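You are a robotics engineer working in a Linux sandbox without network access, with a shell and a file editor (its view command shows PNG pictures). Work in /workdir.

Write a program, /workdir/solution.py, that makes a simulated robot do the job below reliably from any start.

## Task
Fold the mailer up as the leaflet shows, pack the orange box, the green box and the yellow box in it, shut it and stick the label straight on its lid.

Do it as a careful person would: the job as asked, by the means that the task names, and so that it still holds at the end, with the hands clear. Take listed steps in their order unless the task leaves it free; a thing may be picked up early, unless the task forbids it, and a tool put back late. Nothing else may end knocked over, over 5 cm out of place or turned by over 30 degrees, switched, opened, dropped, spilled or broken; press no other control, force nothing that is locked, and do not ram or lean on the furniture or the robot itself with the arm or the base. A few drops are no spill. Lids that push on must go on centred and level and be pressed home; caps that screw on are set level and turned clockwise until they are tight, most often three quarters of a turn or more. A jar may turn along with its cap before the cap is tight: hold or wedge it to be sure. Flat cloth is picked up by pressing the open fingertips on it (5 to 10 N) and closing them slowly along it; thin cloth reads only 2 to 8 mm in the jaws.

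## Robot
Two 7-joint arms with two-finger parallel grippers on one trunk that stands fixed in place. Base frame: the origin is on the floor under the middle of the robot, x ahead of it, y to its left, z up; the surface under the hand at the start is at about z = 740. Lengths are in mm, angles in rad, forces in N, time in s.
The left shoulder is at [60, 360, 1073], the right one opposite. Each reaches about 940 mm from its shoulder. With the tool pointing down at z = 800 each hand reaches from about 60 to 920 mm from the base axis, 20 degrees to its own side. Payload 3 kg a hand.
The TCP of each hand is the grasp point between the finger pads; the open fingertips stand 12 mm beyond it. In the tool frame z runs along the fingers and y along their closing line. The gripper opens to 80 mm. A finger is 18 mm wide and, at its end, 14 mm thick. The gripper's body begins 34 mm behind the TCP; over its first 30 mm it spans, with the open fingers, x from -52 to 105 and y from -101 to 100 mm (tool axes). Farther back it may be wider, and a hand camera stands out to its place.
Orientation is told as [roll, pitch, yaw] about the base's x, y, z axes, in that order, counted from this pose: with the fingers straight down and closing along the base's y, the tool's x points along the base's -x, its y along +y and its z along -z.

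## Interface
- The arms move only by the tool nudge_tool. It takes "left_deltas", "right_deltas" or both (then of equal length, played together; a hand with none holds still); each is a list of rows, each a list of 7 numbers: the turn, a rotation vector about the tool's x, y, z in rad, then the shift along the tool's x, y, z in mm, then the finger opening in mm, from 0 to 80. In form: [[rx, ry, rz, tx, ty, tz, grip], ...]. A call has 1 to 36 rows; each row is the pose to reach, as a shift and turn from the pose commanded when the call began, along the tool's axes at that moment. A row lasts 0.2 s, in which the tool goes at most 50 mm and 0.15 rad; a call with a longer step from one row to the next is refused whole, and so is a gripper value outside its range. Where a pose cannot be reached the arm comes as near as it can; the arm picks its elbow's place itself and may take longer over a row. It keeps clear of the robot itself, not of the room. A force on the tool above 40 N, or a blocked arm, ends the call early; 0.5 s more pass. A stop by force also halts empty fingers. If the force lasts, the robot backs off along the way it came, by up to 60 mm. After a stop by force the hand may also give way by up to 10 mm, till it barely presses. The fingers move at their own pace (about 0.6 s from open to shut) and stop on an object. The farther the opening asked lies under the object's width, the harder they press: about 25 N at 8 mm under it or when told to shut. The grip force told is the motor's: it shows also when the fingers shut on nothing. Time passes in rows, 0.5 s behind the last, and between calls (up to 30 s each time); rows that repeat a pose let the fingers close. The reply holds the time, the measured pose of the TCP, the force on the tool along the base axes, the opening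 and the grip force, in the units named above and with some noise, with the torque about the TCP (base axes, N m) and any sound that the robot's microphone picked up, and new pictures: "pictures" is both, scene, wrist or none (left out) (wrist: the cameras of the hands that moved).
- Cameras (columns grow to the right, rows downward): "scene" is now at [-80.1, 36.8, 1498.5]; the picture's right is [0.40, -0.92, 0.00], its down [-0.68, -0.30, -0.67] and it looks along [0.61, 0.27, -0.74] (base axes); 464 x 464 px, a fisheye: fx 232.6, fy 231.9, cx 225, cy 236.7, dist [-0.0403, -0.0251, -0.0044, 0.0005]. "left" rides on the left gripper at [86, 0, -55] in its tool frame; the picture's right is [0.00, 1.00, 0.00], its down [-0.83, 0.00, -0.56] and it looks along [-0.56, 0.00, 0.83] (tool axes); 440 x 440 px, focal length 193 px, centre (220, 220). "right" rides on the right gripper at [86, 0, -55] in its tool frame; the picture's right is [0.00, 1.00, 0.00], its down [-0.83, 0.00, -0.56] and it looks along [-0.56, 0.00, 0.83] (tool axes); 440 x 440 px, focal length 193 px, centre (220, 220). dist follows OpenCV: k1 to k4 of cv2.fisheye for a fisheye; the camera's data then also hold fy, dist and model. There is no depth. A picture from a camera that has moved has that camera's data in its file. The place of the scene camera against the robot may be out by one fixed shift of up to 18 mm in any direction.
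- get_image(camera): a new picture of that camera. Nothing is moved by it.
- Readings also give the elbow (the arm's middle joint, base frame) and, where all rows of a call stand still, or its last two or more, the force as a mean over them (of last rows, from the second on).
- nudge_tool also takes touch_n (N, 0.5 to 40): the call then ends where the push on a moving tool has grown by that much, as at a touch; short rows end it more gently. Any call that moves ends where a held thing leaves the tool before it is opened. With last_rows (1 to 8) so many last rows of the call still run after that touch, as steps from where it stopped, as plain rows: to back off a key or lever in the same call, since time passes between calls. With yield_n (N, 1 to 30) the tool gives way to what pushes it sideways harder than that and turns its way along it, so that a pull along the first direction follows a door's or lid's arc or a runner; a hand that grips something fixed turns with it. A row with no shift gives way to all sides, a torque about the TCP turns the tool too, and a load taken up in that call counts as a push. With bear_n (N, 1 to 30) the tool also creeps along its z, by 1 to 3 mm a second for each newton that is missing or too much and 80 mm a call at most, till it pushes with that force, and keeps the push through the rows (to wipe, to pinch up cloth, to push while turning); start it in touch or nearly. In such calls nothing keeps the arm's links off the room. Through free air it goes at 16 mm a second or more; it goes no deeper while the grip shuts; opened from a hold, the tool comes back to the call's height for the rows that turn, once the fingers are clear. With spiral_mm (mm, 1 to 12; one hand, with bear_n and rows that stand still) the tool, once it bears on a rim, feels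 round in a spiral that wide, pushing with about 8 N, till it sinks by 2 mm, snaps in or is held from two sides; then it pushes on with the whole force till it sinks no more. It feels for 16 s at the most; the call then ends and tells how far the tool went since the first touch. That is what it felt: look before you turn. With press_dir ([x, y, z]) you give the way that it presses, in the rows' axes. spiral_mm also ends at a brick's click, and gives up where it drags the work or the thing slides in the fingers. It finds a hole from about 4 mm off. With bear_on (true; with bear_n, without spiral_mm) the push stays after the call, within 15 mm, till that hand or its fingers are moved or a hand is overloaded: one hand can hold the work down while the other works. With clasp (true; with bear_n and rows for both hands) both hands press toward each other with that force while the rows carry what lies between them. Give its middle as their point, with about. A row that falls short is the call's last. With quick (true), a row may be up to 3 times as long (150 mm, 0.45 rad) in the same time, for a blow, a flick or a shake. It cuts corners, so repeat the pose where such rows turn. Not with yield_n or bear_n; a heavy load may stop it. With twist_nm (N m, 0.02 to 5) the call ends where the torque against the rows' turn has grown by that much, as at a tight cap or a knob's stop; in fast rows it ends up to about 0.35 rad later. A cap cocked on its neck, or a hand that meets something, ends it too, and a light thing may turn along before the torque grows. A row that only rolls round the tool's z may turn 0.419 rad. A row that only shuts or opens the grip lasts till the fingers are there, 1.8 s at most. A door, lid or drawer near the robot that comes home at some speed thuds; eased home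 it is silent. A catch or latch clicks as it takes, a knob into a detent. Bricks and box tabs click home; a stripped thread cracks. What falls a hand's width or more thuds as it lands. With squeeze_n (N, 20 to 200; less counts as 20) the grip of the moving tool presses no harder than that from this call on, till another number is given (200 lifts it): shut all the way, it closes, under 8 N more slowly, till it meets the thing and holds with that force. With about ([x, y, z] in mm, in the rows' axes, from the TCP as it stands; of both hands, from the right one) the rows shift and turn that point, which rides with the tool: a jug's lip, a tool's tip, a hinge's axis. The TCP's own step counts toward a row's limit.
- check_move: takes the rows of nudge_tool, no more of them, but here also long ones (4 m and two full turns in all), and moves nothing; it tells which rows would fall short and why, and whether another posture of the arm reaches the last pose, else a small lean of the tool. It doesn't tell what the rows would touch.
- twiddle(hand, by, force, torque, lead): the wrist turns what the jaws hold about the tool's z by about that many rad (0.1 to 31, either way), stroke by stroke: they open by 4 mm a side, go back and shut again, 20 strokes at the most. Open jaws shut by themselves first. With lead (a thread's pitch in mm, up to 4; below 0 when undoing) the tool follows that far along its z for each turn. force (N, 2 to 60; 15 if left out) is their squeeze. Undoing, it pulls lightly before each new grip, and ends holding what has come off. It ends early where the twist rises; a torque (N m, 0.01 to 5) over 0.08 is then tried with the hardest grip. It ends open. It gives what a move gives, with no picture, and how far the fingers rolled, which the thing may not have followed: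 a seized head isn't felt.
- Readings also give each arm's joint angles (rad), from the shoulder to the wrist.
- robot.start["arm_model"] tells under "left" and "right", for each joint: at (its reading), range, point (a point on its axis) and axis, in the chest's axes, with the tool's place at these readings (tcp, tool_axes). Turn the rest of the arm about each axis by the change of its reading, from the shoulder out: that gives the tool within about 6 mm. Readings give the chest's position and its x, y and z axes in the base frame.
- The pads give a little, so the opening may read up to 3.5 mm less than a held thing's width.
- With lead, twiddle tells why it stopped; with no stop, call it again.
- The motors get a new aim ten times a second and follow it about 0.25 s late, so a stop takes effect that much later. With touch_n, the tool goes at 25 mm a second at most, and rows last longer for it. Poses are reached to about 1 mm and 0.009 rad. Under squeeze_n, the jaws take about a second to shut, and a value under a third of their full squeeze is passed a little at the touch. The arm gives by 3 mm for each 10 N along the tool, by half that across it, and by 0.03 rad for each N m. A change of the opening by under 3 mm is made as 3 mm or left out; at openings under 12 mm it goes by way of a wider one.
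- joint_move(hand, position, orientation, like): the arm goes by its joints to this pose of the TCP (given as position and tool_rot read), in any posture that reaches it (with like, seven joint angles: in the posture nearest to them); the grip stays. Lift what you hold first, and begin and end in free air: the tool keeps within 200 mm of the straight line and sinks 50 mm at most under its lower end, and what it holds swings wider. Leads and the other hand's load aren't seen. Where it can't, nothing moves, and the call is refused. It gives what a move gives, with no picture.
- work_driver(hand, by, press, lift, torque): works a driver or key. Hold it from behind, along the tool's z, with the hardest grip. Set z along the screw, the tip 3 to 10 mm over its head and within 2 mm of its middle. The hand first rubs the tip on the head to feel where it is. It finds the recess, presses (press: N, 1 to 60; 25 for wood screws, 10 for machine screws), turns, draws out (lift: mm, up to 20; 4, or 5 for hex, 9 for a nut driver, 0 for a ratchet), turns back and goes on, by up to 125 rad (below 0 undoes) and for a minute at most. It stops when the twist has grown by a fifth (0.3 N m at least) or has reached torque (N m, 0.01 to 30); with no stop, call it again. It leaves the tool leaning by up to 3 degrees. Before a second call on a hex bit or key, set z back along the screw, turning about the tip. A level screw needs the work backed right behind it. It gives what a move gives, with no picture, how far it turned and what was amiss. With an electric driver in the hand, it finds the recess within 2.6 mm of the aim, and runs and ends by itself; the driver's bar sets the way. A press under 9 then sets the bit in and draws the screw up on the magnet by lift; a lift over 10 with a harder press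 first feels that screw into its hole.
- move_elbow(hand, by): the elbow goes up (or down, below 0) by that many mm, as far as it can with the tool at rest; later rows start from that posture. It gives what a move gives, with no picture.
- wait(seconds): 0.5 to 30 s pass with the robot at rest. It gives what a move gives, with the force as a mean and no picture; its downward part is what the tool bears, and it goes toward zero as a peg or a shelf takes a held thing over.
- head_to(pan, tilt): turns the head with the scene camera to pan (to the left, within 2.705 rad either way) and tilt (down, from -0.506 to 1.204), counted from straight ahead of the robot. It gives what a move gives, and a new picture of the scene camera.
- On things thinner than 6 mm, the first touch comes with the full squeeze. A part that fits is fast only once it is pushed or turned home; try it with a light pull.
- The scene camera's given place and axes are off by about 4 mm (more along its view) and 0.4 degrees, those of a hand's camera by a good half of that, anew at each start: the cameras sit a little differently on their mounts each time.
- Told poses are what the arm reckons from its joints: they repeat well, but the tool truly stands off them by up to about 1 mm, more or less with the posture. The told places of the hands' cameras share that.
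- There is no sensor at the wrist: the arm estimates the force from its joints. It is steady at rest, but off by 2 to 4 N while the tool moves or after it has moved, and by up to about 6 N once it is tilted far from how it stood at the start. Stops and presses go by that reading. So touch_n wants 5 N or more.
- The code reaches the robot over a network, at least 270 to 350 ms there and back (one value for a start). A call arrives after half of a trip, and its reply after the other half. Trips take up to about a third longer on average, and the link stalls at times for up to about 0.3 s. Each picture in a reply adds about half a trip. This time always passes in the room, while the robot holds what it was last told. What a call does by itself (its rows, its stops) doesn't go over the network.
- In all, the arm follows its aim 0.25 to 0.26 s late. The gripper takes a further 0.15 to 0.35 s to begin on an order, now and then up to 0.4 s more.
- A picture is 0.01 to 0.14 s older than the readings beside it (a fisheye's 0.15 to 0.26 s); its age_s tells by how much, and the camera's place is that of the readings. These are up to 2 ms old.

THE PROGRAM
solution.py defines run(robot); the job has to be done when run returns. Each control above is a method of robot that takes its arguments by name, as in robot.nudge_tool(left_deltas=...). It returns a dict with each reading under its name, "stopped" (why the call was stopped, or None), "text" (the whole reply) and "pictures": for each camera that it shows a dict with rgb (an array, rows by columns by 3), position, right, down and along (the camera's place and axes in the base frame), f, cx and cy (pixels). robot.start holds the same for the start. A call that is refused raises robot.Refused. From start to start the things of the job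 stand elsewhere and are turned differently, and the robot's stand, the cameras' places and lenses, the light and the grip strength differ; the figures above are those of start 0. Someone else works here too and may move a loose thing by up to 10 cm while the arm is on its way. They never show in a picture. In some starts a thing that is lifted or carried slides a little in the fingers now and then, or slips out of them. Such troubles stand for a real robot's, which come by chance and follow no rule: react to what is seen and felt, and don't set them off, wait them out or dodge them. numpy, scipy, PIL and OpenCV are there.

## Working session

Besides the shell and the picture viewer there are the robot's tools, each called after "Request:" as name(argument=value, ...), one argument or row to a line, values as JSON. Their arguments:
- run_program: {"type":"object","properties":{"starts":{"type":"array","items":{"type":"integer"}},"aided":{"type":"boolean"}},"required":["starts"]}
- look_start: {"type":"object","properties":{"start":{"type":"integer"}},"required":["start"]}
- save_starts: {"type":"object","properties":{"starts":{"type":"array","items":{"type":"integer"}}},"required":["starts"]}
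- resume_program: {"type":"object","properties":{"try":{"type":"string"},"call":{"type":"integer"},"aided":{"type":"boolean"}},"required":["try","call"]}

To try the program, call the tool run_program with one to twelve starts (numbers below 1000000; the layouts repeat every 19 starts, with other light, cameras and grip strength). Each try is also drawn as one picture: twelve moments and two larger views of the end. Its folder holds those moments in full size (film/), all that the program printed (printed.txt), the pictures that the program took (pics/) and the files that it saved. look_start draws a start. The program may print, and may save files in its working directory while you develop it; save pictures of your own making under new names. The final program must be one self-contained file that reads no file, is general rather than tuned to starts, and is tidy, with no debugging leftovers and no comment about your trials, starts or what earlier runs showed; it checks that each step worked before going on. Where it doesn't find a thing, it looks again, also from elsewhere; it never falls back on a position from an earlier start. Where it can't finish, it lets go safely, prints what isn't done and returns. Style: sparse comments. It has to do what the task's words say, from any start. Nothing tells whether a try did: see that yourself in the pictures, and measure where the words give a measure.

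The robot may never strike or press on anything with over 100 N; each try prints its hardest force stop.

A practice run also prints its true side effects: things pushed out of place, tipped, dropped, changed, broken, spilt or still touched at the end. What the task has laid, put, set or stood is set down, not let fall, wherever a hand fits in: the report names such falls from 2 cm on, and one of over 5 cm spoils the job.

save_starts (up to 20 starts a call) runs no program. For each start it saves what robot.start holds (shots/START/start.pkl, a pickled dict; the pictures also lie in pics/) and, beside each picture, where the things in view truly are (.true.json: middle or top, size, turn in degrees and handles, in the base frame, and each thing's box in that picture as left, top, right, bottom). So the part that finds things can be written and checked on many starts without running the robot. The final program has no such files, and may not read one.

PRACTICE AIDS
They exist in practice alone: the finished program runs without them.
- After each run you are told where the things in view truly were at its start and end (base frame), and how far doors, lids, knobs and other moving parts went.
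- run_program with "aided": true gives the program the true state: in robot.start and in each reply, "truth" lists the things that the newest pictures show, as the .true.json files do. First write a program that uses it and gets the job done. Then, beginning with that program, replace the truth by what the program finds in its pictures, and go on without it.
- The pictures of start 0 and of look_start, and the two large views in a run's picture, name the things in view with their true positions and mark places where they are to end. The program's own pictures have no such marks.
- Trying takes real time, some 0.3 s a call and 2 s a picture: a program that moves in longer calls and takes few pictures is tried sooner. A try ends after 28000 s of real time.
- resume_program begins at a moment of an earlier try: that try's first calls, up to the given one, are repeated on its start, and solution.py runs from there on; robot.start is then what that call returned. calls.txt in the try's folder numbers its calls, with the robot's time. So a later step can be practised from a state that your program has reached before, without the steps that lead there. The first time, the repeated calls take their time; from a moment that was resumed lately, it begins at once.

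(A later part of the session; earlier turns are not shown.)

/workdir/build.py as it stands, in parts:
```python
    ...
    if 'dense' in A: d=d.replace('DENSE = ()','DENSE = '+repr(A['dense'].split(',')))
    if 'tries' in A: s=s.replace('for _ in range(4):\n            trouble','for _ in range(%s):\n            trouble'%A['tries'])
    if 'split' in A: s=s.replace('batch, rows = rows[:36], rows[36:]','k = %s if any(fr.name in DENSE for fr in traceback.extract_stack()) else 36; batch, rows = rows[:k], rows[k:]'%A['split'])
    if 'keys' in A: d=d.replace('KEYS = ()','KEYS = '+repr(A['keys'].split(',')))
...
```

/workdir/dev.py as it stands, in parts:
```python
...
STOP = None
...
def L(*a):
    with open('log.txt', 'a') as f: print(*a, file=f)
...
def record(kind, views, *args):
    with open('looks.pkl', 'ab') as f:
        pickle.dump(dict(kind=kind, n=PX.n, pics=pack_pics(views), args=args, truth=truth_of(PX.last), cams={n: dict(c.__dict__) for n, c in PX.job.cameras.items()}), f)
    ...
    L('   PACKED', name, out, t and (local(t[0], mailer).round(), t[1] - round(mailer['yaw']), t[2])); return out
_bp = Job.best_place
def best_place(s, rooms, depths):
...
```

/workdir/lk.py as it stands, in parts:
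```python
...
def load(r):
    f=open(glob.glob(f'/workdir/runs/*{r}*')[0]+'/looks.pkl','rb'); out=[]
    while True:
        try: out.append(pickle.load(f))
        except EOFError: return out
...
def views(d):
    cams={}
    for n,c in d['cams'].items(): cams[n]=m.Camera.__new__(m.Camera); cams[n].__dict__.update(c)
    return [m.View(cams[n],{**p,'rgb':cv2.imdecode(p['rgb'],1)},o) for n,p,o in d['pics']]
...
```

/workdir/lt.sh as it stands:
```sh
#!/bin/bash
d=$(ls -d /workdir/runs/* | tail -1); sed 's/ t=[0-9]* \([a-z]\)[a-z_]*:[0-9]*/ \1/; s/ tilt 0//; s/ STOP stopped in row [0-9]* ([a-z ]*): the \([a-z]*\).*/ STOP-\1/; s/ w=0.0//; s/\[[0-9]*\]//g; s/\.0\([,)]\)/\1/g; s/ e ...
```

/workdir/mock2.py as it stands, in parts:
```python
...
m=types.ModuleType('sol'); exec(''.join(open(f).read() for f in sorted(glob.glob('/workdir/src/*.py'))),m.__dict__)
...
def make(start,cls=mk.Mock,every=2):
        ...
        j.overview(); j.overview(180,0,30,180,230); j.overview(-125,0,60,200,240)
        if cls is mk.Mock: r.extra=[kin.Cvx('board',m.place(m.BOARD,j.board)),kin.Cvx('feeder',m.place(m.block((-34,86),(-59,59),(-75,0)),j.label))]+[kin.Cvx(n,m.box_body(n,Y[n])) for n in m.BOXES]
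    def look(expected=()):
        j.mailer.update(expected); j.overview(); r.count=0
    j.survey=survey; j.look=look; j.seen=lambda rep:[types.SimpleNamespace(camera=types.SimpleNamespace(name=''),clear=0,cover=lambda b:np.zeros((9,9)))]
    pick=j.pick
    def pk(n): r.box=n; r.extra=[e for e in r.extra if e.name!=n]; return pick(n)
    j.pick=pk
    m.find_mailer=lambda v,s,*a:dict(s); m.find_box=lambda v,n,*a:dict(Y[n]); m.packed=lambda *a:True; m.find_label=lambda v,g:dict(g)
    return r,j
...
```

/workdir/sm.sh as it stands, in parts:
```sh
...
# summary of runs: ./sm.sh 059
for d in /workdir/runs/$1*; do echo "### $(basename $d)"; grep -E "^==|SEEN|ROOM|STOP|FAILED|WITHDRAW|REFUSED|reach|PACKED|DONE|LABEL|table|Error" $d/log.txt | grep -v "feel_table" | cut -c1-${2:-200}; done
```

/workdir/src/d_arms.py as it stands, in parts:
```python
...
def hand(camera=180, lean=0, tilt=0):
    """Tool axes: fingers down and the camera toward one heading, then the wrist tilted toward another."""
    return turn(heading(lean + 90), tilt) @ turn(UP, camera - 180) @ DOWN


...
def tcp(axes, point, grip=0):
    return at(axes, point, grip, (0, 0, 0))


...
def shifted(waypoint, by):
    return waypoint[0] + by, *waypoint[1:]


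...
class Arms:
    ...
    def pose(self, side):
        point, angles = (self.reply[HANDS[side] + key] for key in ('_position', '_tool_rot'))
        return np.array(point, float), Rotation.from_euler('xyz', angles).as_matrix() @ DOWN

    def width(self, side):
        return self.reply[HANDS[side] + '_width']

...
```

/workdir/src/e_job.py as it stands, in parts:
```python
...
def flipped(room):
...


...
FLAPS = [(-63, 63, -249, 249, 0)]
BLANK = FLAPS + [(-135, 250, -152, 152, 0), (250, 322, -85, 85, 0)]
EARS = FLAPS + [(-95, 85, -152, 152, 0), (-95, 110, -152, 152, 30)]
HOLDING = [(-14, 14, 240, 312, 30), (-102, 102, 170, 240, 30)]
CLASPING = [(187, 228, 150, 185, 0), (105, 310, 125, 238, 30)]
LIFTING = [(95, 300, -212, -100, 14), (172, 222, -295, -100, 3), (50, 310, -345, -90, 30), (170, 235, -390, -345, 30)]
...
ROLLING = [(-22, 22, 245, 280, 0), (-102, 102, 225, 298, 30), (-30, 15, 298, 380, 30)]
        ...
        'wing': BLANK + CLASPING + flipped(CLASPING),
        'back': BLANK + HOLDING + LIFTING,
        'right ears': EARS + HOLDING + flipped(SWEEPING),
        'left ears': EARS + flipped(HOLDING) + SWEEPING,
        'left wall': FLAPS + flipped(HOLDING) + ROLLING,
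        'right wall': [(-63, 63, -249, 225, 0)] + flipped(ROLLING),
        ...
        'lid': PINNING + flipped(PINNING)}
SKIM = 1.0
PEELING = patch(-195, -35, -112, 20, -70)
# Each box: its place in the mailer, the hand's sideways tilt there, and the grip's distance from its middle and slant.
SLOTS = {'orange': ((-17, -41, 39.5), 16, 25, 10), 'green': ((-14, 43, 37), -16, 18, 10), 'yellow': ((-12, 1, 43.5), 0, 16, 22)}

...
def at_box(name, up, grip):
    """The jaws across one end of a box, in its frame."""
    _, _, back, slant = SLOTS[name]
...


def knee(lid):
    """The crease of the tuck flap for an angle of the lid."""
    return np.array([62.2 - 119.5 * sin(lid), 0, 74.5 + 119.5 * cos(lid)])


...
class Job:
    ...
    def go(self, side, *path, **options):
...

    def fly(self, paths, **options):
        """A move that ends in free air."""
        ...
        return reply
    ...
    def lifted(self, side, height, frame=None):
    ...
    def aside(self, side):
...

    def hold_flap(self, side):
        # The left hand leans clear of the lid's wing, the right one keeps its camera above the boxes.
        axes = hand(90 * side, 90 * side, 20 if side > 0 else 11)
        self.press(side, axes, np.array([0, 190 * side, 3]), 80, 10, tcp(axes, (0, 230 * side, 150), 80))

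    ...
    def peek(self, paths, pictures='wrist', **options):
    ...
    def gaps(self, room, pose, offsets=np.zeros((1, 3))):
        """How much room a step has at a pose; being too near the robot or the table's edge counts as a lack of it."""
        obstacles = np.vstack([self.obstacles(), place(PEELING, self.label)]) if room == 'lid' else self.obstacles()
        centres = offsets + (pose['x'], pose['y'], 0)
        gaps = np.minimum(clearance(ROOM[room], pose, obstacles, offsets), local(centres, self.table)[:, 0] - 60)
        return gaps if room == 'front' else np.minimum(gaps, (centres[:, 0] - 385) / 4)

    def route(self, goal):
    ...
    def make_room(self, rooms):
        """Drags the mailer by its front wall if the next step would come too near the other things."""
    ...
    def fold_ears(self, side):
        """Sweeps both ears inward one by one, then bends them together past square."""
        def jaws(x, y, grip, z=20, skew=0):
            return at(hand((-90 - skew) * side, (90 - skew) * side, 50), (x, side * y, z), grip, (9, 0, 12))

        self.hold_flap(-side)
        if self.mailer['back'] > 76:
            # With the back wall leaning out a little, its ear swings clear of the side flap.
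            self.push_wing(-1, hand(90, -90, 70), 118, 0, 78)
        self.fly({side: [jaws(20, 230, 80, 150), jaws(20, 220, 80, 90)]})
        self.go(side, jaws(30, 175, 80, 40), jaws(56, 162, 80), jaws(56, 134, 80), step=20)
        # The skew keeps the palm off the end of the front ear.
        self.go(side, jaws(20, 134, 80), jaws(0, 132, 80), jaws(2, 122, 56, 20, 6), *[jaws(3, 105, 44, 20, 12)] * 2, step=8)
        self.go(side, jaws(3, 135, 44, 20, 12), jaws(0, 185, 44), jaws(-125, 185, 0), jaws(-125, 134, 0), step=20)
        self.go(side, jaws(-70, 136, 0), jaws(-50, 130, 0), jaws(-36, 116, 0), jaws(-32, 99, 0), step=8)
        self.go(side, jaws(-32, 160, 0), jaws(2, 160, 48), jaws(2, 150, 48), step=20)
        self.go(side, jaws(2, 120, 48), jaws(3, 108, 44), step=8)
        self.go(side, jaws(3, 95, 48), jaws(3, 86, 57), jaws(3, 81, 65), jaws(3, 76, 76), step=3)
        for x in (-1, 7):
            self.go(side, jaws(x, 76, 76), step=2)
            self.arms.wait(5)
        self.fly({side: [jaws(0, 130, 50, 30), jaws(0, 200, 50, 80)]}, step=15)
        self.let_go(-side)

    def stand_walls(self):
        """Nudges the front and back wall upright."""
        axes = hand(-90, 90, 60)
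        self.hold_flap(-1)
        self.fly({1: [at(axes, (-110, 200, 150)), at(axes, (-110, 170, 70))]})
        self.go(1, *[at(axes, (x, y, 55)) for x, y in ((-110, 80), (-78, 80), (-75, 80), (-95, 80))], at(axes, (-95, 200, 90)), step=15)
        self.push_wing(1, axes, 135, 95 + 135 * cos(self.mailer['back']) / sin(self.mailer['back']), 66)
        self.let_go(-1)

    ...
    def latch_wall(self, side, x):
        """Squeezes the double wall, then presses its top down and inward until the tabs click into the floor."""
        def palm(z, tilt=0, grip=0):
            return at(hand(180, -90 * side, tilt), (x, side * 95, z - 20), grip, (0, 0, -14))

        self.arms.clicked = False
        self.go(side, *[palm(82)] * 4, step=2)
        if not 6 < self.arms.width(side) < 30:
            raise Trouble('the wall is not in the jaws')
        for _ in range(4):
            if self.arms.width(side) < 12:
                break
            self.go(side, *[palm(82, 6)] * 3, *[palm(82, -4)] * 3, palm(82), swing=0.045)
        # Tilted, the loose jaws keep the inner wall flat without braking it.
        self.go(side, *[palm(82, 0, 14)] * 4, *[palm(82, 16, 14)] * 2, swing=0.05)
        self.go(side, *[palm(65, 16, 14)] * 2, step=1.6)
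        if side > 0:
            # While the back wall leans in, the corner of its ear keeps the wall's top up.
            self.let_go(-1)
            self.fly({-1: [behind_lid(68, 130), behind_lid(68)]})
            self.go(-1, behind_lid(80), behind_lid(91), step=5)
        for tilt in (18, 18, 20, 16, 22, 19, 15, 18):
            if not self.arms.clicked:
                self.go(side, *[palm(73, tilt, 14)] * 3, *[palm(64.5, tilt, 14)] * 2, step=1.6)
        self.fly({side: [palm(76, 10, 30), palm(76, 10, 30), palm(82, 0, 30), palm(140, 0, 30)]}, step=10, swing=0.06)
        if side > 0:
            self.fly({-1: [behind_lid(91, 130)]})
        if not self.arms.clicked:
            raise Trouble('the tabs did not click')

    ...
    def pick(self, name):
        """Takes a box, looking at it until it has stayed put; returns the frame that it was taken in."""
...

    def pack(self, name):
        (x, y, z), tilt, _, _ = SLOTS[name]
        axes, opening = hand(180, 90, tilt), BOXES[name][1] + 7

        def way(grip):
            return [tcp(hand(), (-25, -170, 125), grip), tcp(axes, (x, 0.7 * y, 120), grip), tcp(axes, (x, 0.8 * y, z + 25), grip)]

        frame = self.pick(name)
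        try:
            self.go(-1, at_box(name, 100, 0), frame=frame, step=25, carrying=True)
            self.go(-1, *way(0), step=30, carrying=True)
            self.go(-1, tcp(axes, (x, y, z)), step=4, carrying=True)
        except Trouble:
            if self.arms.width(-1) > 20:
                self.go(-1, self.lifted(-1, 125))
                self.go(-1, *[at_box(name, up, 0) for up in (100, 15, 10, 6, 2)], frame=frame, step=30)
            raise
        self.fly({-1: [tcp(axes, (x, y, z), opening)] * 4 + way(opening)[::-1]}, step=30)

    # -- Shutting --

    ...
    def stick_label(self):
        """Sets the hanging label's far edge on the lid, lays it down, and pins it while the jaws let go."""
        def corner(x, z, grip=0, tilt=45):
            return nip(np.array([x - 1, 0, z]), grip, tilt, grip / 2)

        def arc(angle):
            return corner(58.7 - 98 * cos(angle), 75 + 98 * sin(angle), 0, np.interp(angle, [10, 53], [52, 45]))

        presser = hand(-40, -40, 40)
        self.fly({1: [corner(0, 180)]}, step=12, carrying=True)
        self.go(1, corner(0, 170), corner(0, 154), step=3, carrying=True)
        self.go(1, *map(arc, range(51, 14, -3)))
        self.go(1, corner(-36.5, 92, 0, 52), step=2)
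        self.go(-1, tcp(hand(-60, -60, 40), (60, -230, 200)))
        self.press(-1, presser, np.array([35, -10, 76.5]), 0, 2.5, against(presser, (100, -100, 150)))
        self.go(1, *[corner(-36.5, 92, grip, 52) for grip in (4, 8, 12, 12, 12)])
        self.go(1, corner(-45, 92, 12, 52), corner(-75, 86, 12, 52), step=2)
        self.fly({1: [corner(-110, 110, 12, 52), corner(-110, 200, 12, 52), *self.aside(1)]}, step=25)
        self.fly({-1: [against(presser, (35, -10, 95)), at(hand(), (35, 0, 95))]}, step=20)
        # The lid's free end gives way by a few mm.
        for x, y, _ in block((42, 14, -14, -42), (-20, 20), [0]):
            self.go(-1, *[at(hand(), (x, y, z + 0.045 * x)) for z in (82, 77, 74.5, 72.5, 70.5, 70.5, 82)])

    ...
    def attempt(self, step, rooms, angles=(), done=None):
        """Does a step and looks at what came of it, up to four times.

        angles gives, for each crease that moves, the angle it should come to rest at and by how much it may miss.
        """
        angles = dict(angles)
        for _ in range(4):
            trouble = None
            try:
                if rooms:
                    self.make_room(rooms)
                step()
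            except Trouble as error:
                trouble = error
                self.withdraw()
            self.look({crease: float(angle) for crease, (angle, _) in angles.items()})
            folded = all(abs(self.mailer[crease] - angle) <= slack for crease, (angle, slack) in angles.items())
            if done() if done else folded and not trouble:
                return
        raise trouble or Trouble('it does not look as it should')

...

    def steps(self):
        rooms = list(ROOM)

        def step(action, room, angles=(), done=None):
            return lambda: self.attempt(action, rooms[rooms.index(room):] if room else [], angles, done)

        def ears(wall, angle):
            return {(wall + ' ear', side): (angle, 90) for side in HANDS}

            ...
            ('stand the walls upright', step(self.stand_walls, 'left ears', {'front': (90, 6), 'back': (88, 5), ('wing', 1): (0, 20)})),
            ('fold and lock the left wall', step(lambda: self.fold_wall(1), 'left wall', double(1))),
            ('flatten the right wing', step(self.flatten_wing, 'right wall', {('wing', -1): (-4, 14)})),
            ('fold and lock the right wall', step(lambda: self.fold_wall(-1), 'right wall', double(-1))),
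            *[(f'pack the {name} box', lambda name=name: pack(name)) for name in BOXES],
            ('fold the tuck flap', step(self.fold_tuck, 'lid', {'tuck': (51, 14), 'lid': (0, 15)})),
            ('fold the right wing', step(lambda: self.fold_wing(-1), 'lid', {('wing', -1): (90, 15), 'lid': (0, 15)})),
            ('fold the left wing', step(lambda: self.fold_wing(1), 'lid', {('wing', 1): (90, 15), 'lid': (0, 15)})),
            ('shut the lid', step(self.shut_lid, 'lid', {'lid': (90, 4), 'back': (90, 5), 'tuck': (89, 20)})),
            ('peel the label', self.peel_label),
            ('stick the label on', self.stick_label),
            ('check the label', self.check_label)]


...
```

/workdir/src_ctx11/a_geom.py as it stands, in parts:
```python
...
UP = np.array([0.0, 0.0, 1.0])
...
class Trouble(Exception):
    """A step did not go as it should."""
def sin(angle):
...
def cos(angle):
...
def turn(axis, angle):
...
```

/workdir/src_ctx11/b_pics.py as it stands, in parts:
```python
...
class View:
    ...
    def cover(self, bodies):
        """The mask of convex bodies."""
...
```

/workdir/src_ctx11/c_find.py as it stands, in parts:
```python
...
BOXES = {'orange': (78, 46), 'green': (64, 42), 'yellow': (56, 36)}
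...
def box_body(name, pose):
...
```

```bash
cd /workdir && python3 - <<'E'
p='src/e_job.py'; s=open(p).read()
s=s.replace("""    def hold_flap(self, side):
        # The left hand leans clear of the lid's wing, the right one keeps its camera above the boxes.
        axes = hand(90 * side, 90 * side, 20 if side > 0 else 11)
""","""    def hold_flap(self, side, tilt=21):
        axes = hand(90 * side, 90 * side, tilt)
""")
s=s.replace("""        self.hold_flap(-side)
        if self.mailer['back'] > 76:""","""        self.hold_flap(-side, STEEP)
        if self.mailer['back'] > 76:""")
s=s.replace("""        axes = hand(-90, 90, 60)
        self.hold_flap(-1)""","""        axes = hand(-90, 90, 60)
        self.hold_flap(-1, STEEP)""")
s=s.replace("SKIM = 1.0\n","SKIM = 1.0\n# A holding hand tilted no more than this keeps its camera above the boxes.\nSTEEP = 11\n")
s=s.replace("""HOLDING = [(-14, 14, 240, 312, 30), (-102, 102, 170, 240, 30)]
""","""HOLDING = [(-14, 14, 240, 312, 30), (-102, 102, 170, 245, 30)]
LEANING = HOLDING + [(-14, 14, 275, 314, 14)]
""")
s=s.replace("'back': BLANK + HOLDING + LIFTING","'back': BLANK + LEANING + LIFTING").replace("'left wall': FLAPS + flipped(HOLDING) + ROLLING","'left wall': FLAPS + flipped(LEANING) + ROLLING")
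s=s.replace("""        return gaps if room == 'front' else np.minimum(gaps, (centres[:, 0] - 385) / 4)
""","""        if room == 'lid':
            gaps = np.minimum(gaps, (170 - abs(centres[:, 1])) / 4)
        return gaps if room == 'front' else np.minimum(gaps, (centres[:, 0] - 385) / 4)
""")
s=s.replace("being too near the robot or the table's edge counts as a lack of it","lying awkwardly for the arms or near the edge counts as a lack of it")
s=s.replace("""                if rooms:
                    self.make_room(rooms)""","""                if rooms and self.mailer['lid'] < 30:
                    self.make_room(rooms)""")
s=s.replace("""step(self.shut_lid, 'lid', {'lid': (90, 4), 'back': (90, 5), 'tuck': (89, 20)})),""","""step(self.shut_lid, 'lid', {'lid': (90, 0), 'back': (90, 0), 'tuck': (89, 0)}, self.shut)),""")
s=s.replace("""    def steps(self):""","""    def shut(self):
        return self.mailer['lid'] > 81 and self.mailer['back'] > 85 and self.mailer['tuck'] > 65

    def steps(self):""")
s=s.replace("self.fly({1: [corner(-110, 110, 12, 52), corner(-110, 200, 12, 52), *self.aside(1)]}, step=25)","self.fly({1: [corner(-85, 105, 12, 52), corner(-70, 180, 12, 45), *self.aside(1)]}, step=25)")
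open(p,'w').write(s)
E
python3 t_route.py 2>&1 | cut -c1-260; python3 build.py from=093_start3:13 stop=14 tries=1 dense=pack split=3 keys=B,lid,F
```

```text
0 front(500,105)g40 r10 | left ears(495,75)g27 r10
1 front(450,80)g40 r10 | left ears(465,55)g20 r10
2 front(450,-20)g30 r10 | wing(525,-55)g-3 r-2 | back(435,5)g12 r5 | left ears(425,155)g10 r10 | pack(505,-60)g30 r10
3 front(400,65)g31 r10 | wing(455,90)g18 r10 | left ears(445,35)g10 r10 | left wall(465,55)g5 r10
4 front(450,50)g21 r10 | right ears(445,90)g15 r10 | left ears(435,40)g10 r10
5 front(400,55)g30 r10 | wing(465,75)g19 r10 | right ears(425,110)g8 r10 | left ears(415,50)g8 r10 | right wall(475,110)g22 r10
6 front(450,115)g40 r10
7 front(500,-75)g33 r10 | back(485,-15)g23 r10 | left ears(485,-85)g24 r10
8 front(500,5)g40 r10 | left ears(495,-65)g27 r10
9 front(350,-60)g38 r10 | wing(505,-5)g30 r10 | right ears(445,0)g14 r10 | left ears(455,-40)g16 r10 | left wall(425,-40)g9 r10
10 front(500,130)g40 r10 | left ears(485,110)g25 r10
11 front(500,10)g31 r-3L | right ears(485,35)g17 r10 | left ears(475,-25)g7 r10 | right wall(505,25)g30 r10
12 front(350,-120)g40 r10 | wing(485,-110)g24 r10 | right ears(435,-90)g12 r10 | left ears(435,-140)g12 r10 | left wall(425,-120)g10 r10
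13 front(500,60)g40 r10 | left ears(485,25)g20 r10 | right wall(505,65)g29 r10
14 front(450,-45)g40 r9 | left ears(485,-125)g22 r10
15 front(500,0)g40 r10 | left ears(485,-30)g25 r10
16 front(450,90)g34 r10 | back(505,115)g24 r10 | right ears(465,130)g20 r10 | left ears(445,80)g15 r10
17 front(400,55)g32 r10 | wing(475,80)g22 r10 | left ears(435,40)g12 r10 | left wall(415,55)g8 r10 | right wall(505,75)g30 r10
18 front(400,-20)g40 r10 | wing(505,-30)g30 r10 | back(505,-70)g4 r10 | right ears(445,-50)g15 r10 | left ears(445,-105)g15 r10
resume 093_start3 call 212 pack the yellow box
```

Request:
resume_program(
  try="093_start3",
  call=212,
  aided=true,
)

```text
start 3: the program ran to its end; ended at 809 s after 39 calls; force stops 1, the hardest at 40 N; side effects: none; picture: runs/094_start3/film.png
truly, at the start (base frame, mm): mailer middle [415.0, 44.0, 741.0], turned -103.0 degrees; orange box middle [535.0, -328.0, 756.0], turned 80.0 degrees; mailer inside top [419.0, 43.0, 743.0], turned -103.0 degrees; green box middle [453.0, -309.0, 756.0], turned 73.0 degrees; yellow box middle [371.0, -290.0, 756.0], turned 79.0 degrees; label middle [548.0, 419.0, 815.0], turned -97.0 degrees; service kit board middle [452.0, -309.0, 744.0], turned 77.0 degrees; mailer right lid wing middle [579.0, -111.0, 741.0], turned to 0.0 degrees (shut 90.0, open 0.0); mailer right inner wall middle [367.0, -165.0, 741.0], turned to 0.0 degrees (shut 90.0, open 0.0); mailer left back ear middle [537.0, 142.0, 741.0], turned to 0.0 degrees (shut 90.0, open 0.0); mailer right back ear middle [482.0, -97.0, 741.0], turned to 0.0 degrees (shut 90.0, open 0.0); mailer left lid wing middle [631.0, 112.0, 741.0], turned to 0.0 degrees (shut 90.0, open 0.0); mailer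 right wall top middle [376.0, -127.0, 741.0], turned to 0.0 degrees (shut 90.0, open 0.0); mailer left outer wall middle [446.0, 175.0, 741.0], turned to 0.0 degrees (shut 90.0, open 0.0); mailer left wall top middle [455.0, 214.0, 741.0], turned to 0.0 degrees (shut 90.0, open 0.0); mailer back wall middle [511.0, 22.0, 741.0], turned to -0.0 degrees (shut 90.0, open 0.0)
truly, at the end (base frame, mm): mailer middle [526.0, 177.0, 741.0], turned -95.0 degrees; orange box middle [526.0, 124.0, 751.0], turned -7.0 degrees; mailer inside top [530.0, 177.0, 743.0], turned -95.0 degrees; green box middle [534.0, 225.0, 751.0], turned -2.0 degrees; yellow box middle [372.0, -285.0, 756.0], turned 78.0 degrees; label middle [548.0, 419.0, 815.0], turned -97.0 degrees; mailer tuck flap middle [598.0, 171.0, 967.0], turned to -0.6 degrees (shut 90.0, open 0.0); mailer left lid wing middle [600.0, 286.0, 874.0], turned to 1.0 degrees (shut 90.0, open 0.0); mailer lid middle [591.0, 172.0, 874.0], turned to -3.8 degrees (shut 90.0, open 0.0); mailer left wall top middle [534.0, 272.0, 814.0], turned to 91.0 degrees (shut 90.0, open 0.0); mailer left inner wall middle [533.0, 268.0, 778.0], turned to 88.5 degrees (shut 90.0, open 0.0); mailer left outer wall middle [534.0, 275.0, 778.0], turned to 89.6 degrees (shut 90.0, open 0.0); mailer right lid wing middle [584.0, 58.0, 874.0], turned to -3.1 degrees (shut 90.0, open 0.0); mailer back wall middle [587.0, 172.0, 778.0], turned to 89.8 degrees (shut 90.0, open 0.0); mailer front wall middle [465.0, 182.0, 778.0], turned to 90.5 degrees (shut 90.0, open 0.0); mailer right wall top middle [518.0, 82.0, 815.0], turned to 78.5 degrees (shut 90.0, open 0.0)
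truly, parts that move: mailer right lid wing turns from 90 (shut) to 0 (open) degrees: 0 at the start, -3.3 to 58.7 on the way, -3.1 at the end; mailer right inner wall turns from 90 (shut) to 0 (open) degrees: 0 at the start, 0 to 132.5 on the way, 100.9 at the end; mailer left back ear turns from 90 (shut) to 0 (open) degrees: 0 at the start, -12.6 to 144.4 on the way, 89.6 at the end; mailer right back ear turns from 90 (shut) to 0 (open) degrees: 0 at the start, -12.6 to 149.2 on the way, 89.6 at the end; mailer left lid wing turns from 90 (shut) to 0 (open) degrees: 0 at the start, 0 to 8.4 on the way, 1 at the end; mailer right wall top turns from 90 (shut) to 0 (open) degrees: 0 at the start, -1 to 79.9 on the way, 78.5 at the end; mailer left outer wall turns from 90 (shut) to 0 (open) degrees: 0 at the start, -1 to 90.4 on the way, 89.6 at the end; mailer left wall top turns from 90 (shut) to 0 (open) degrees: 0 at the start, -0.9 to 94 on the way, 91 at the end
Stopped in 13 pack the yellow box: stopped in row 1 (right hand): the force on the tool passed its limit at 40 N (the readings are from after the stop); the commanded pose is now the measured one
```

```bash
cd /workdir && ./lt.sh 200 | tail -22; ls runs/094*/pics | tail -30
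```

```text
236 p r w=34.7 g=43 | T (526,177,-5) F=90.5 B=89.8 lid=-3.8
237 p r w=34.7 g=43 | T (526,177,-5) F=90.5 B=89.8 lid=-3.8
238 p r w=34.7 g=43 | T (526,177,-5)
239 p r w=34.7 g=42 | T (526,177,-5)
240 p r w=34.7 g=43 rq=0.4,-0.2,-0.1,2.9,0.9,0.3,-1.7 | T (526,177,-5) F=90.5 B=89.8 lid=-3.8
241 p r w=34.7 g=43 rq=0.4,-0.1,-0.2,2.9,1.2,0.4,-2.3 | T (526,177,-5) F=90.5 B=89.8 lid=-3.8
242 p r w=34.7 g=43 | T (526,177,-5) F=90.5 B=89.8 lid=-3.8
243 p r e=0.2,-0.9,3.4 w=34.7 g=44 rF=-1,-2,15 | T (526,177,-5) F=90.5 B=89.8 lid=-3.8
 WITHDRAW stopped in row 1 (right hand): the force on the tool passed attempt:1330 <lambda>:1364 pack:1202 go:700 both:697 move:559
244 w r w=48.8 | T (526,177,-5) F=90.5 B=89.8 lid=-3.8
245 w r e=0.2,0.9,-4.1 w=48.8 | T (526,177,-5) F=90.5 B=89.8 lid=-3.8
246 w r e=0,1.1,-4.4 w=48.8 rq=0.4,-0,-0.3,2.9,1.2,0.4,-2.5 | T (526,177,-5) F=90.5 B=89.8 lid=-3.8
247 w r e=-0,1.4,-4.5 w=48.8 rq=0.3,-0.2,-0.3,3,1,0.4,-2.2 | T (526,177,-5) F=90.5 B=89.8 lid=-3.8
248 w r e=0.7,1.2,-4.4 w=48.8 rq=0.3,-0.2,-0.3,3,0.9,0.4,-2.2 | T (526,177,-5) F=90.5 B=89.8 lid=-3.8
249 o l w=79.9 r e=1.2,2.2,-4.7 w=79.7 rq=0.1,-0.5,-0,2.9,0.5,0.7,-1.8 | T (526,177,-5) F=90.5 B=89.8 lid=-3.8
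250 o l w=79.9 r e=0.8,2.6,-6.0 w=79.7 | T (526,177,-5) F=90.5 B=89.8 lid=-3.8
251 o l w=79.9 r e=1.6,2.6,-7.3 w=79.7 |
 NOT SEEN span None true (526,177,-5) F=90 B=90 lid=-4 lO=90 lT=91 lI=88 rW=-3 rT=78
 SEEN (525.8,176.4,-4.6) true (526,177,-5) ov=0.88 F=91/90 B=90/90 lid=-4/-4 lFE=86/? lBE=86/? lO=90/90 lT=64/91 lI=104/88 rFE=85/? rBE=84/? rW=-2/-3 rO=91/? rT=64/78 rI=104/? cpu 0.7
 PACKED yellow False (array([-117., -472., 16.]), 83, 0)
 WITHDRAW stopped in row 1 (right hand): the force on the tool passed run:1500 <lambda>:1380 pack:1364 attempt:1338 attempt:1330 <lambda>:1364 pack:1202 go:700 both:697 move:559
FAILED pack the yellow box stopped in row 1 (right hand): the force on the tool passed its limit at 40 N (the readings are from after the stop); the commanded pose is now the measured one |
292_right.json
292_right.png
292_scene.json
292_scene.png
293_right.json
293_right.png
293_scene.json
293_scene.png
294_right.json
294_right.png
294_scene.json
294_scene.png
295_left.json
295_left.png
295_right.json
295_right.png
295_scene.json
295_scene.png
296_left.json
296_left.png
296_right.json
296_right.png
296_scene.json
296_scene.png
297_left.json
297_left.png
297_right.json
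297_right.png
297_scene.json
297_scene.png
```

```bash
cd /workdir && grep -n "pack:\|STOP" runs/094*/log.txt | cut -c1-170 | head -14; python3 - <<'E'
import cv2,numpy as np,glob,json
d=glob.glob('/workdir/runs/094*')[0]
fs=sorted(glob.glob(d+'/pics/*_scene.png')); print(len(fs),fs[0][-14:],fs[-1][-14:])
E
sed -n 1,12p runs/094*/calls.txt | cut -c1-100
```

```text
31:227 t=763 pack:1201  r[3] e=-0.6,-0.9,-0.1 w=34.7 g=43 rq=0.8,-0.1,-0.6,3.0,1.1,0.3,-2.2 
33:228 t=764 pack:1201  r[1] e=-0.5,-0.1,-0.0 w=34.7 g=43 rq=0.6,-0.3,-0.5,3.0,0.7,0.3,-2.0 
35:229 t=766 pack:1202  r[3] e=0.1,-0.4,0.3 w=34.7 g=43 rq=0.6,-0.1,-0.3,2.9,0.7,0.3,-1.4 
37:230 t=768 pack:1202  r[3] e=0.0,-0.1,-0.0 w=34.7 g=43 
39:231 t=770 pack:1202  r[3] e=0.5,-1.4,-0.9 w=34.7 g=43 
41:232 t=772 pack:1202  r[3] e=0.5,-0.7,-0.7 w=34.7 g=43 
43:233 t=774 pack:1202  r[3] e=0.3,-0.5,-0.7 w=34.7 g=42 
45:234 t=776 pack:1202  r[3] e=0.4,-0.7,-0.5 w=34.7 g=43 
47:235 t=778 pack:1202  r[1] e=3.5,1.6,19.2 w=34.7 g=42 STOP stopped in row 1 (right hand): the force on the tool passed its limit at 40 N (the reading
49:236 t=779 pack:1206  r[1] e=-1.6,0.1,-1.7 w=34.7 g=43 
51:237 t=781 pack:1207  r[3] e=-1.7,0.3,-1.1 w=34.7 g=43 
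53:238 t=783 pack:1207  r[3] e=-1.2,-0.1,-1.3 w=34.7 g=43 
55:239 t=785 pack:1207  r[3] e=-1.0,0.3,-0.8 w=34.7 g=42 
57:240 t=786 pack:1207  r[3] e=-0.9,0.5,-0.9 w=34.7 g=43 rq=0.4,-0.2,-0.1,2.9,0.9,0.3,-1.7 
36 /259_scene.png /297_scene.png
1 1.4 s head_to
2 5.5 s nudge_tool
3 10.8 s nudge_tool
4 14.4 s nudge_tool
5 22.9 s nudge_tool
6 25.2 s nudge_tool
7 27.4 s nudge_tool
8 29.3 s nudge_tool
9 31.3 s nudge_tool
10 34.2 s nudge_tool
11 35.9 s nudge_tool
12 38.3 s nudge_tool
```

```bash
cd /workdir && python3 - <<'E'
import cv2,numpy as np,glob
d=glob.glob('/workdir/runs/094*')[0]
fs=sorted(glob.glob(d+'/pics/*_scene.png'))
# calls 250,251 -> last; count back
sel=fs[-20:-17]; print([f[-14:] for f in sel])
r1=[cv2.resize(cv2.imread(f)[110:330,120:340],(440,440),interpolation=cv2.INTER_CUBIC) for f in sel]
r2=[cv2.imread(f.replace('scene','right')) for f in sel]
cv2.imwrite('v/a.png',np.vstack([np.hstack(r1),np.hstack(r2)]))
E
```

```text
['/278_scene.png', '/279_scene.png', '/280_scene.png']
```

View /workdir/v/a.png

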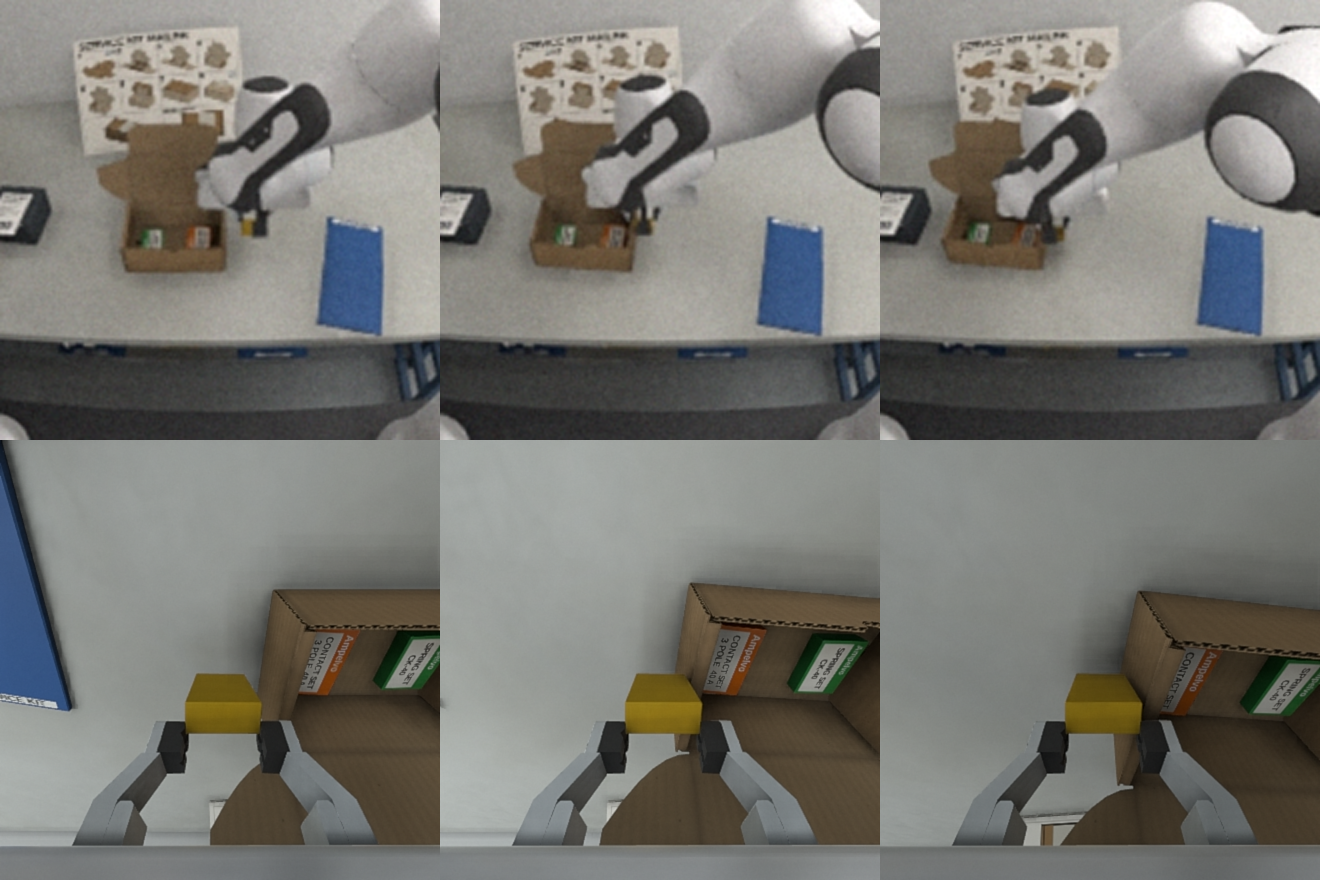

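```bash
cd /workdir && sed -n 3,32p runs/094*/log.txt | grep -v " T (" | cut -c1-140; python3 - <<'E'
import cv2,numpy as np,glob
d=glob.glob('/workdir/runs/094*')[0]
sel=[f'{d}/pics/{n}_right.png' for n in (268,269,270,271,272,273,274,275)]
r=[cv2.imread(f)[100:400,70:370] for f in sel]
cv2.imwrite('v/a.png',np.vstack([np.hstack(r[:4]),np.hstack(r[4:])]))
E
```

```text
== 13 pack the yellow box call 213
   ROOM pack now 32 best (505.1,0.0,0.0) 30
214 t=740 pick:1176  l[3] e=-0.7,0.2,1.0 w=79.9 
215 t=741 pick:1176  l[1] e=-0.6,-0.2,0.4 w=79.9 
216 t=743 box_view:1158  r[3] e=-0.3,-0.3,0.8 w=79.9 
217 t=745 box_view:1158  r[3] e=-0.5,0.4,0.1 w=79.9 
218 t=746 box_view:1158  r[2] e=-0.2,0.7,-0.1 w=79.9 
   BOX yellow (370.3,-290.0,78.5) true ([371.0, -290.0, 756.0], 79.0, 0)
219 t=748 box_view:1158  r[3] e=-0.5,0.3,-0.3 w=52.0 rq=0.4,-0.3,-0.3,2.9,0.4,0.4,-1.6 
220 t=750 box_view:1158  r[3] e=-0.3,-0.0,-0.6 w=52.0 rq=0.7,-0.2,-0.6,3.0,1.0,0.3,-2.2 
   BOX yellow (370.5,-290.4,78.5) true ([371.0, -290.0, 756.0], 79.0, 0)
221 t=752 box_view:1158  r[3] e=0.6,0.4,0.5 w=52.0 
   BOX yellow (370.4,-290.1,78.7) true ([371.0, -290.0, 756.0], 79.0, 0)
222 t=754 pick:1186  r[3] e=-0.2,-0.8,0.5 w=52.0 
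223 t=755 pick:1186  r[3] e=-0.6,-0.6,-0.2 w=52.0 
224 t=757 pick:1186  r[3] e=-0.6,-0.1,0.1 w=52.0 
225 t=760 pick:1186  r[3] e=-0.6,-0.1,0.3 w=35.3 g=42 
226 t=761 pick:1186  r[1] e=-0.6,-0.1,0.3 w=35.3 g=43 
227 t=763 pack:1201  r[3] e=-0.6,-0.9,-0.1 w=34.7 g=43 rq=0.8,-0.1,-0.6,3.0,1.1,0.3,-2.2 
```

View /workdir/v/a.png

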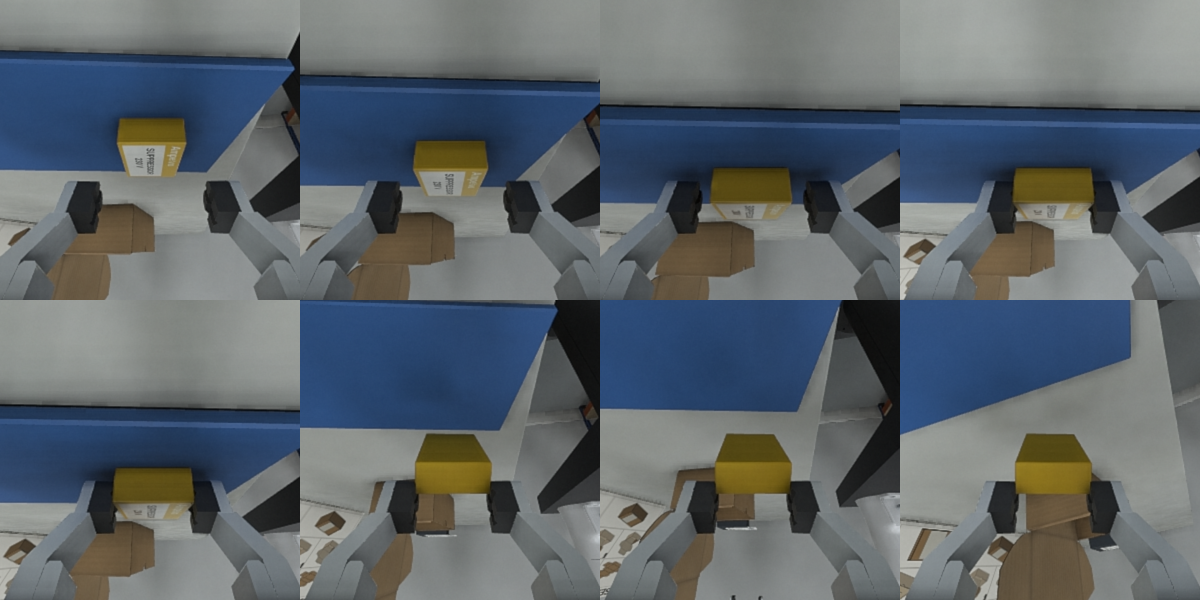

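```bash
cd /workdir && sed -n 1,112p src/b_pics.py; cat lk.py
```

```text
# ---- Pictures ----

# Ranges of hue and strength in the plane of log(red / green) and log(blue / green).
COLOURS = {'brown': (-80, -30, 0.17, 1.2), 'blue': (105, 160, 0.25, 9), 'orange': (-60, -15, 0.7, 9),
           'yellow': (-100, -70, 0.6, 9), 'green': (-180, -125, 0.4, 9)}


class Camera:
    """What is learnt about a camera: its white, and how far it sits off its told place."""

    def __init__(self, name, picture):
        self.name = name
        rgb = cv2.blur(picture['rgb'], (3, 3)).reshape(-1, 3) + 1.0
        rgb = rgb[(rgb[:, 1] > 80) & (rgb.max(1) < 252)]
        counts, edges, _ = np.histogram2d(*np.log(rgb[:, ::2] / rgb[:, 1:2]).T, 60, [(-0.3, 0.3)] * 2)
        peak = np.unravel_index(cv2.GaussianBlur(counts, (0, 0), 1.5).argmax(), counts.shape)
        red, blue = np.exp(edges[list(peak)] + 0.005)
        self.white, self.grey = np.float32([red, 1, blue]), np.float32(np.median(rgb[:, 1]))
        self.fix = np.zeros(7)  # shift, turn, and by how many pixels things look too fat


class View:
    def __init__(self, camera, picture, opening=None):
        self.camera, self.picture = camera, picture
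        self.centre = np.array(picture['position'], float)
        self.axes = np.array([picture[key] for key in ('right', 'down', 'along')], float)
        self.rgb = (picture['rgb'] / camera.white).astype(np.float32) + 1
        smooth = cv2.GaussianBlur(self.rgb, (0, 0), 0.7)
        red, blue = np.log(smooth[..., ::2] / smooth[..., 1:2]).transpose(2, 0, 1)
        self.hue, self.strength = np.degrees(np.arctan2(blue, red)), np.hypot(red, blue) * (smooth.max(2) > 25)
        self.maps = {name: self.tinted(*limits) for name, limits in COLOURS.items()}
        self.maps['warm'] = np.clip((self.rgb[..., 0] - self.rgb[..., 2]) / (self.rgb[..., 0] + 10), -0.05, 0.4) / 0.35
        self.maps['light'] = np.log(self.rgb.mean(2) / camera.grey)
        self.maps['dark'] = np.float32((self.maps['light'] < -0.6) & (self.strength < 0.35))
        self.clear = np.ones(self.hue.shape, np.float32)
        if opening is not None:
            self.hide_hand(opening)

    def tinted(self, first, last, weakest, strongest):
        return np.float32((self.hue > first) & (self.hue < last) & (self.strength > weakest) & (self.strength < strongest))

    def hide_hand(self, opening):
        axes = np.array([(0, 1, 0), (-0.828, 0, -0.561), (-0.561, 0, 0.828)])
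        parts = [block((-19, 19), (-150, 150), (-31, -32))]
        for inner in (opening / 2 - 2, -opening / 2 + 2):
            outer = inner + np.sign(inner or 1) * np.array([19, 32])
            parts.append(np.vstack([block((-11, 11), (inner, outer[0]), [14]), block((-12, 12), (inner, outer[1]), [-32])]))
        for part in parts:
            seen = (part - (86, 0, -55)) @ axes.T
            paint(self.clear, seen[:, :2] / seen[:, 2:] * self.picture['f'] + (self.picture['cx'], self.picture['cy']), 0)
        self.clear[-50:] = 0

    def project(self, points):
        picture, fix = self.picture, self.camera.fix
        seen = (points - self.centre) @ self.axes.T - fix[:3]
        x, y, z = np.moveaxis(seen - np.cross(np.radians(fix[3:6]), seen), -1, 0)
        if picture.get('model') == 'fisheye':
            radius = np.hypot(x, y) + 1e-9
            angle = np.arctan2(radius, z)
            scale = angle * np.polyval([*picture['dist'][::-1], 1], angle ** 2) / radius
        else:
            scale = 1 / np.maximum(z, 10)
        return np.stack([picture['cx'] + picture['f'] * x * scale,
                         picture['cy'] + picture.get('fy', picture['f']) * y * scale], -1)

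    def cover(self, bodies):
        """The mask of convex bodies."""
        mask = np.zeros(self.clear.shape, np.float32)
        for pixels in np.split(self.project(np.vstack(bodies)), np.cumsum([len(b) for b in bodies[:-1]], dtype=int)):
            paint(mask, pixels, 1)
        return mask


def paint(image, pixels, value):
    hull = cv2.convexHull(np.int32(np.round((pixels - 0.5) * 16)))
    cv2.fillConvexPoly(image, hull, value, shift=4)


def sample(image, pixels):
    grid = np.float32(pixels - 0.5).reshape(len(pixels), -1, 2)
    return cv2.remap(image, grid, None, cv2.INTER_LINEAR).reshape(pixels.shape[:-1])


def from_above(views, key, grid):
    """The mean of one map over the views, at a grid of points."""
    total, count = 0, 0
    for view in views:
        pixels = view.project(grid)
        clear = sample(view.clear, pixels)
        total, count = total + clear * sample(view.maps[key], pixels), count + clear
    return np.float32(total / np.maximum(count, 0.9))


def match(views, pattern, centre, span, yaws, cell):
    """Where a pattern of (map, weight, points) fits best on the table: the pose and its score."""
    reach = int(max(np.hypot(*points[:, :2].T).max() for _, _, points in pattern) / cell) + 2
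    xs, ys = (middle + cell * np.arange(-(half // cell) - reach, half // cell + reach + 1)
              for middle, half in zip(centre, span))
    layers = []
    for key, weight, points in pattern:
        for z in np.unique(points[:, 2]):
            seen = from_above(views, key, np.stack(np.meshgrid(xs, ys, TABLE + z, indexing='ij'), -1)[:, :, 0])
            layers.append((seen, weight / len(points), points[points[:, 2] == z]))
    best = None, -np.inf
    for yaw in yaws:
        scores = 0
        for seen, weight, points in layers:
            kernel = np.zeros((2 * reach + 1,) * 2, np.float32)
            np.add.at(kernel, tuple(np.round(points @ turn(UP, -yaw) / cell + reach).astype(int).T[:2]), weight)
            scores = scores + cv2.matchTemplate(seen, kernel, cv2.TM_CCORR)
import pickle,glob,cv2,numpy as np,types,sys
src=''.join(open(f).read() for f in sorted(glob.glob('/workdir/src/*.py')))
m=types.ModuleType('m'); exec(compile(src,'m','exec'),m.__dict__)
def load(r):
    f=open(glob.glob(f'/workdir/runs/*{r}*')[0]+'/looks.pkl','rb'); out=[]
    while True:
        try: out.append(pickle.load(f))
        except EOFError: return out
def states(r): return pickle.load(open(glob.glob(f'/workdir/runs/*{r}*')[0]+'/states.pkl','rb'))
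def views(d):
    cams={}
    for n,c in d['cams'].items(): cams[n]=m.Camera.__new__(m.Camera); cams[n].__dict__.update(c)
    return [m.View(cams[n],{**p,'rgb':cv2.imdecode(p['rgb'],1)},o) for n,p,o in d['pics']]
def show(rows,name='a'):
    R=[]
    for row in rows:
        ims=[]
        for im in row:
            if im.ndim==2: im=np.dstack([np.uint8(np.clip(im,0,1)*255)]*3)
            ims.append(cv2.resize(np.uint8(im),(440,440)))
        R.append(np.hstack(ims))
    w=max(r.shape[1] for r in R); R=[np.pad(r,((0,0),(0,w-r.shape[1]),(0,0))) for r in R]
    cv2.imwrite(f'/workdir/v/{name}.png',np.vstack(R)[...,::-1])
def tint(v):
    im=v.picture['rgb'].copy()//2
    for k,c in (('orange',(255,0,0)),('green',(0,255,0)),('yellow',(255,255,0))): im[v.maps[k]>0]=c
    return im
```

```bash
cd /workdir && python3 - <<'E'
p='src/e_job.py'; s=open(p).read()
s=s.replace('''def knee(lid):''','''def swing(view, name, point, axes):
    """By how many degrees a held box has swung down between the pads of a tool at this pose."""
    held, slanted, _ = at_box(name, 0, 0)
    pad = np.array([0, 0, 7])
    body = (box_body(name, dict(x=0, y=0, z=0, yaw=0)) - held) @ slanted - pad

    def score(angle):
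        corners = body @ turn((0, 1, 0), angle).T + pad
        return (view.cover([corners @ axes.T + point]) * (view.maps[name] - 0.2)).sum()

    return max(range(0, 91, 10), key=score)


def knee(lid):''')
old=s[s.index("        frame = self.pick(name)\n"):s.index("        self.fly({-1: [tcp(axes, (x, y, z), opening)] * 4")]
new='''        frame = self.pick(name)
        try:
            self.go(-1, at_box(name, 100, 0), frame=frame, step=25, carrying=True)
            view, = self.peek({-1: way(0)[:1]}, step=30, carrying=True)
            if swing(view, name, *self.arms.pose(-1)) > 20:
                raise Trouble(f'the {name} box has swung down in the jaws')
            self.go(-1, *way(0)[1:], step=30, carrying=True)
            self.go(-1, tcp(axes, (x, y, z)), step=4, carrying=True)
        except Trouble:
            if self.arms.width(-1) > 20:
                self.put_back(name, frame)
            raise
'''
s=s.replace(old,new)
s=s.replace('''    def pack(self, name):
        (x, y, z), tilt''','''    def put_back(self, name, frame):
        """Sets a box down along an arc about its free end, which lays it flat if it hangs."""
        reach = BOXES[name][0] / 2 + SLOTS[name][2]
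        arc = [shifted(at_box(name, 2 + reach * sin(angle), 0), (reach * (1 - cos(angle)), 0, 0)) for angle in range(80, -1, -5)]
        self.go(-1, self.lifted(-1, 165))
        self.go(-1, shifted(arc[0], 90 * UP), *arc, frame=frame, step=30)

    def pack(self, name):
        (x, y, z), tilt''')
s=s.replace("for _ in range(4):\n            trouble","for _ in range(5):\n            trouble").replace("up to four times","up to five times")
open(p,'w').write(s)
p='build.py'; s=open(p).read(); s=s.replace("for _ in range(4):\\n","for _ in range(5):\\n"); open(p,'w').write(s)
p='dev.py'; s=open(p).read()
s=s.replace("_bp = Job.best_place","""_sw = swing
def swing(view, name, *a):
    out = _sw(view, name, *a); record('swing', [view], name, a, out); L('   SWING', name, out); return out
_bp = Job.best_place""")
open(p,'w').write(s)
E
grep -n "range(5)" build.py; sed -i 's/m.packed=lambda \*a:True;/m.packed=lambda *a:True; m.swing=lambda *a:0;/' mock2.py; sed -i 's/PACKED|DONE/PACKED|SWING|DONE/' sm.sh
cat > t_sw.py <<'E'
import json,glob,cv2,numpy as np
from lk import m,load,views,show
d=glob.glob('/workdir/runs/094*')[0]
cam=views(load('094')[0])[0].camera
for v in views(load('094')[0]):
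    if v.camera.name=='right': cam=v.camera
A=np.array([(0,1,0),(-0.828,0,-0.561),(-0.561,0,0.828)])
for n in (271,272,273,274,275,276,277,278,279,280):
    J=json.load(open(f'{d}/pics/{n}_right.json')); J['rgb']=cv2.imread(f'{d}/pics/{n}_right.png')[...,::-1].copy()
    v=m.View(cam,J,35); R=v.axes.T@A; p=v.centre-R@(86,0,-55)
    print(n,m.swing(v,'yellow',p,R),v.maps['yellow'].sum())
E
python3 t_sw.py
```

```text
9:    if 'tries' in A: s=s.replace('for _ in range(5):\n            trouble','for _ in range(%s):\n            trouble'%A['tries'])
271 10 2692.0
272 10 2703.0
273 60 3955.0
274 60 3988.0
275 60 4019.0
276 60 3992.0
277 60 3969.0
278 60 3998.0
279 60 4142.0
280 60 4139.0
```

```bash
cd /workdir && sed -i 's/if swing(view, name, \*self.arms.pose(-1)) > 20:/if swing(view, name, *self.arms.pose(-1)) > 25:/' src/e_job.py && IK=1 timeout 550 python3 mock2.py 3 2>&1 | tail -8; python3 build.py; cat > br.sh <<'E'
#!/bin/bash
# brief report of runs: ./br.sh 095
for d in /workdir/runs/$1*; do echo "### $(basename $d) $(tail -1 $d/log.txt | cut -c1-100)"; awk '/^==/{h=$0; n=0} /WITHDRAW|REFUSED|STOP.*(limit|thud|block)|NOT SEEN.*\(250|SWING.* [3-9]0|PACKED.*False|reach/{if(h){print h; h=""}; print} /overview/{} ' $d/log.txt | sed 's/stopped in row/row/; s/the force on the tool passed its limit at/F/; s/(the readin.*//; s/attempt:[0-9]* //g; s/ go:[0-9]*//; s/ both:[0-9]* move:[0-9]*//; s/<lambda>:[0-9]* //' | cut -c1-${2:-170}; done
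E
chmod +x br.sh
```

```text
    raise a wing (455, 90)
    fold in the left ears (445, 35)
96 stand the walls upright IK left err0 margin0.09 j4
    fold and lock the left wall (465, 55)
207 pack the yellow box IK right err0 margin0.07 j4
210 pack the yellow box IK right err0 margin0.05 j4
211 pack the yellow box IK right err0 margin0.07 j4
time 639 calls 282
```

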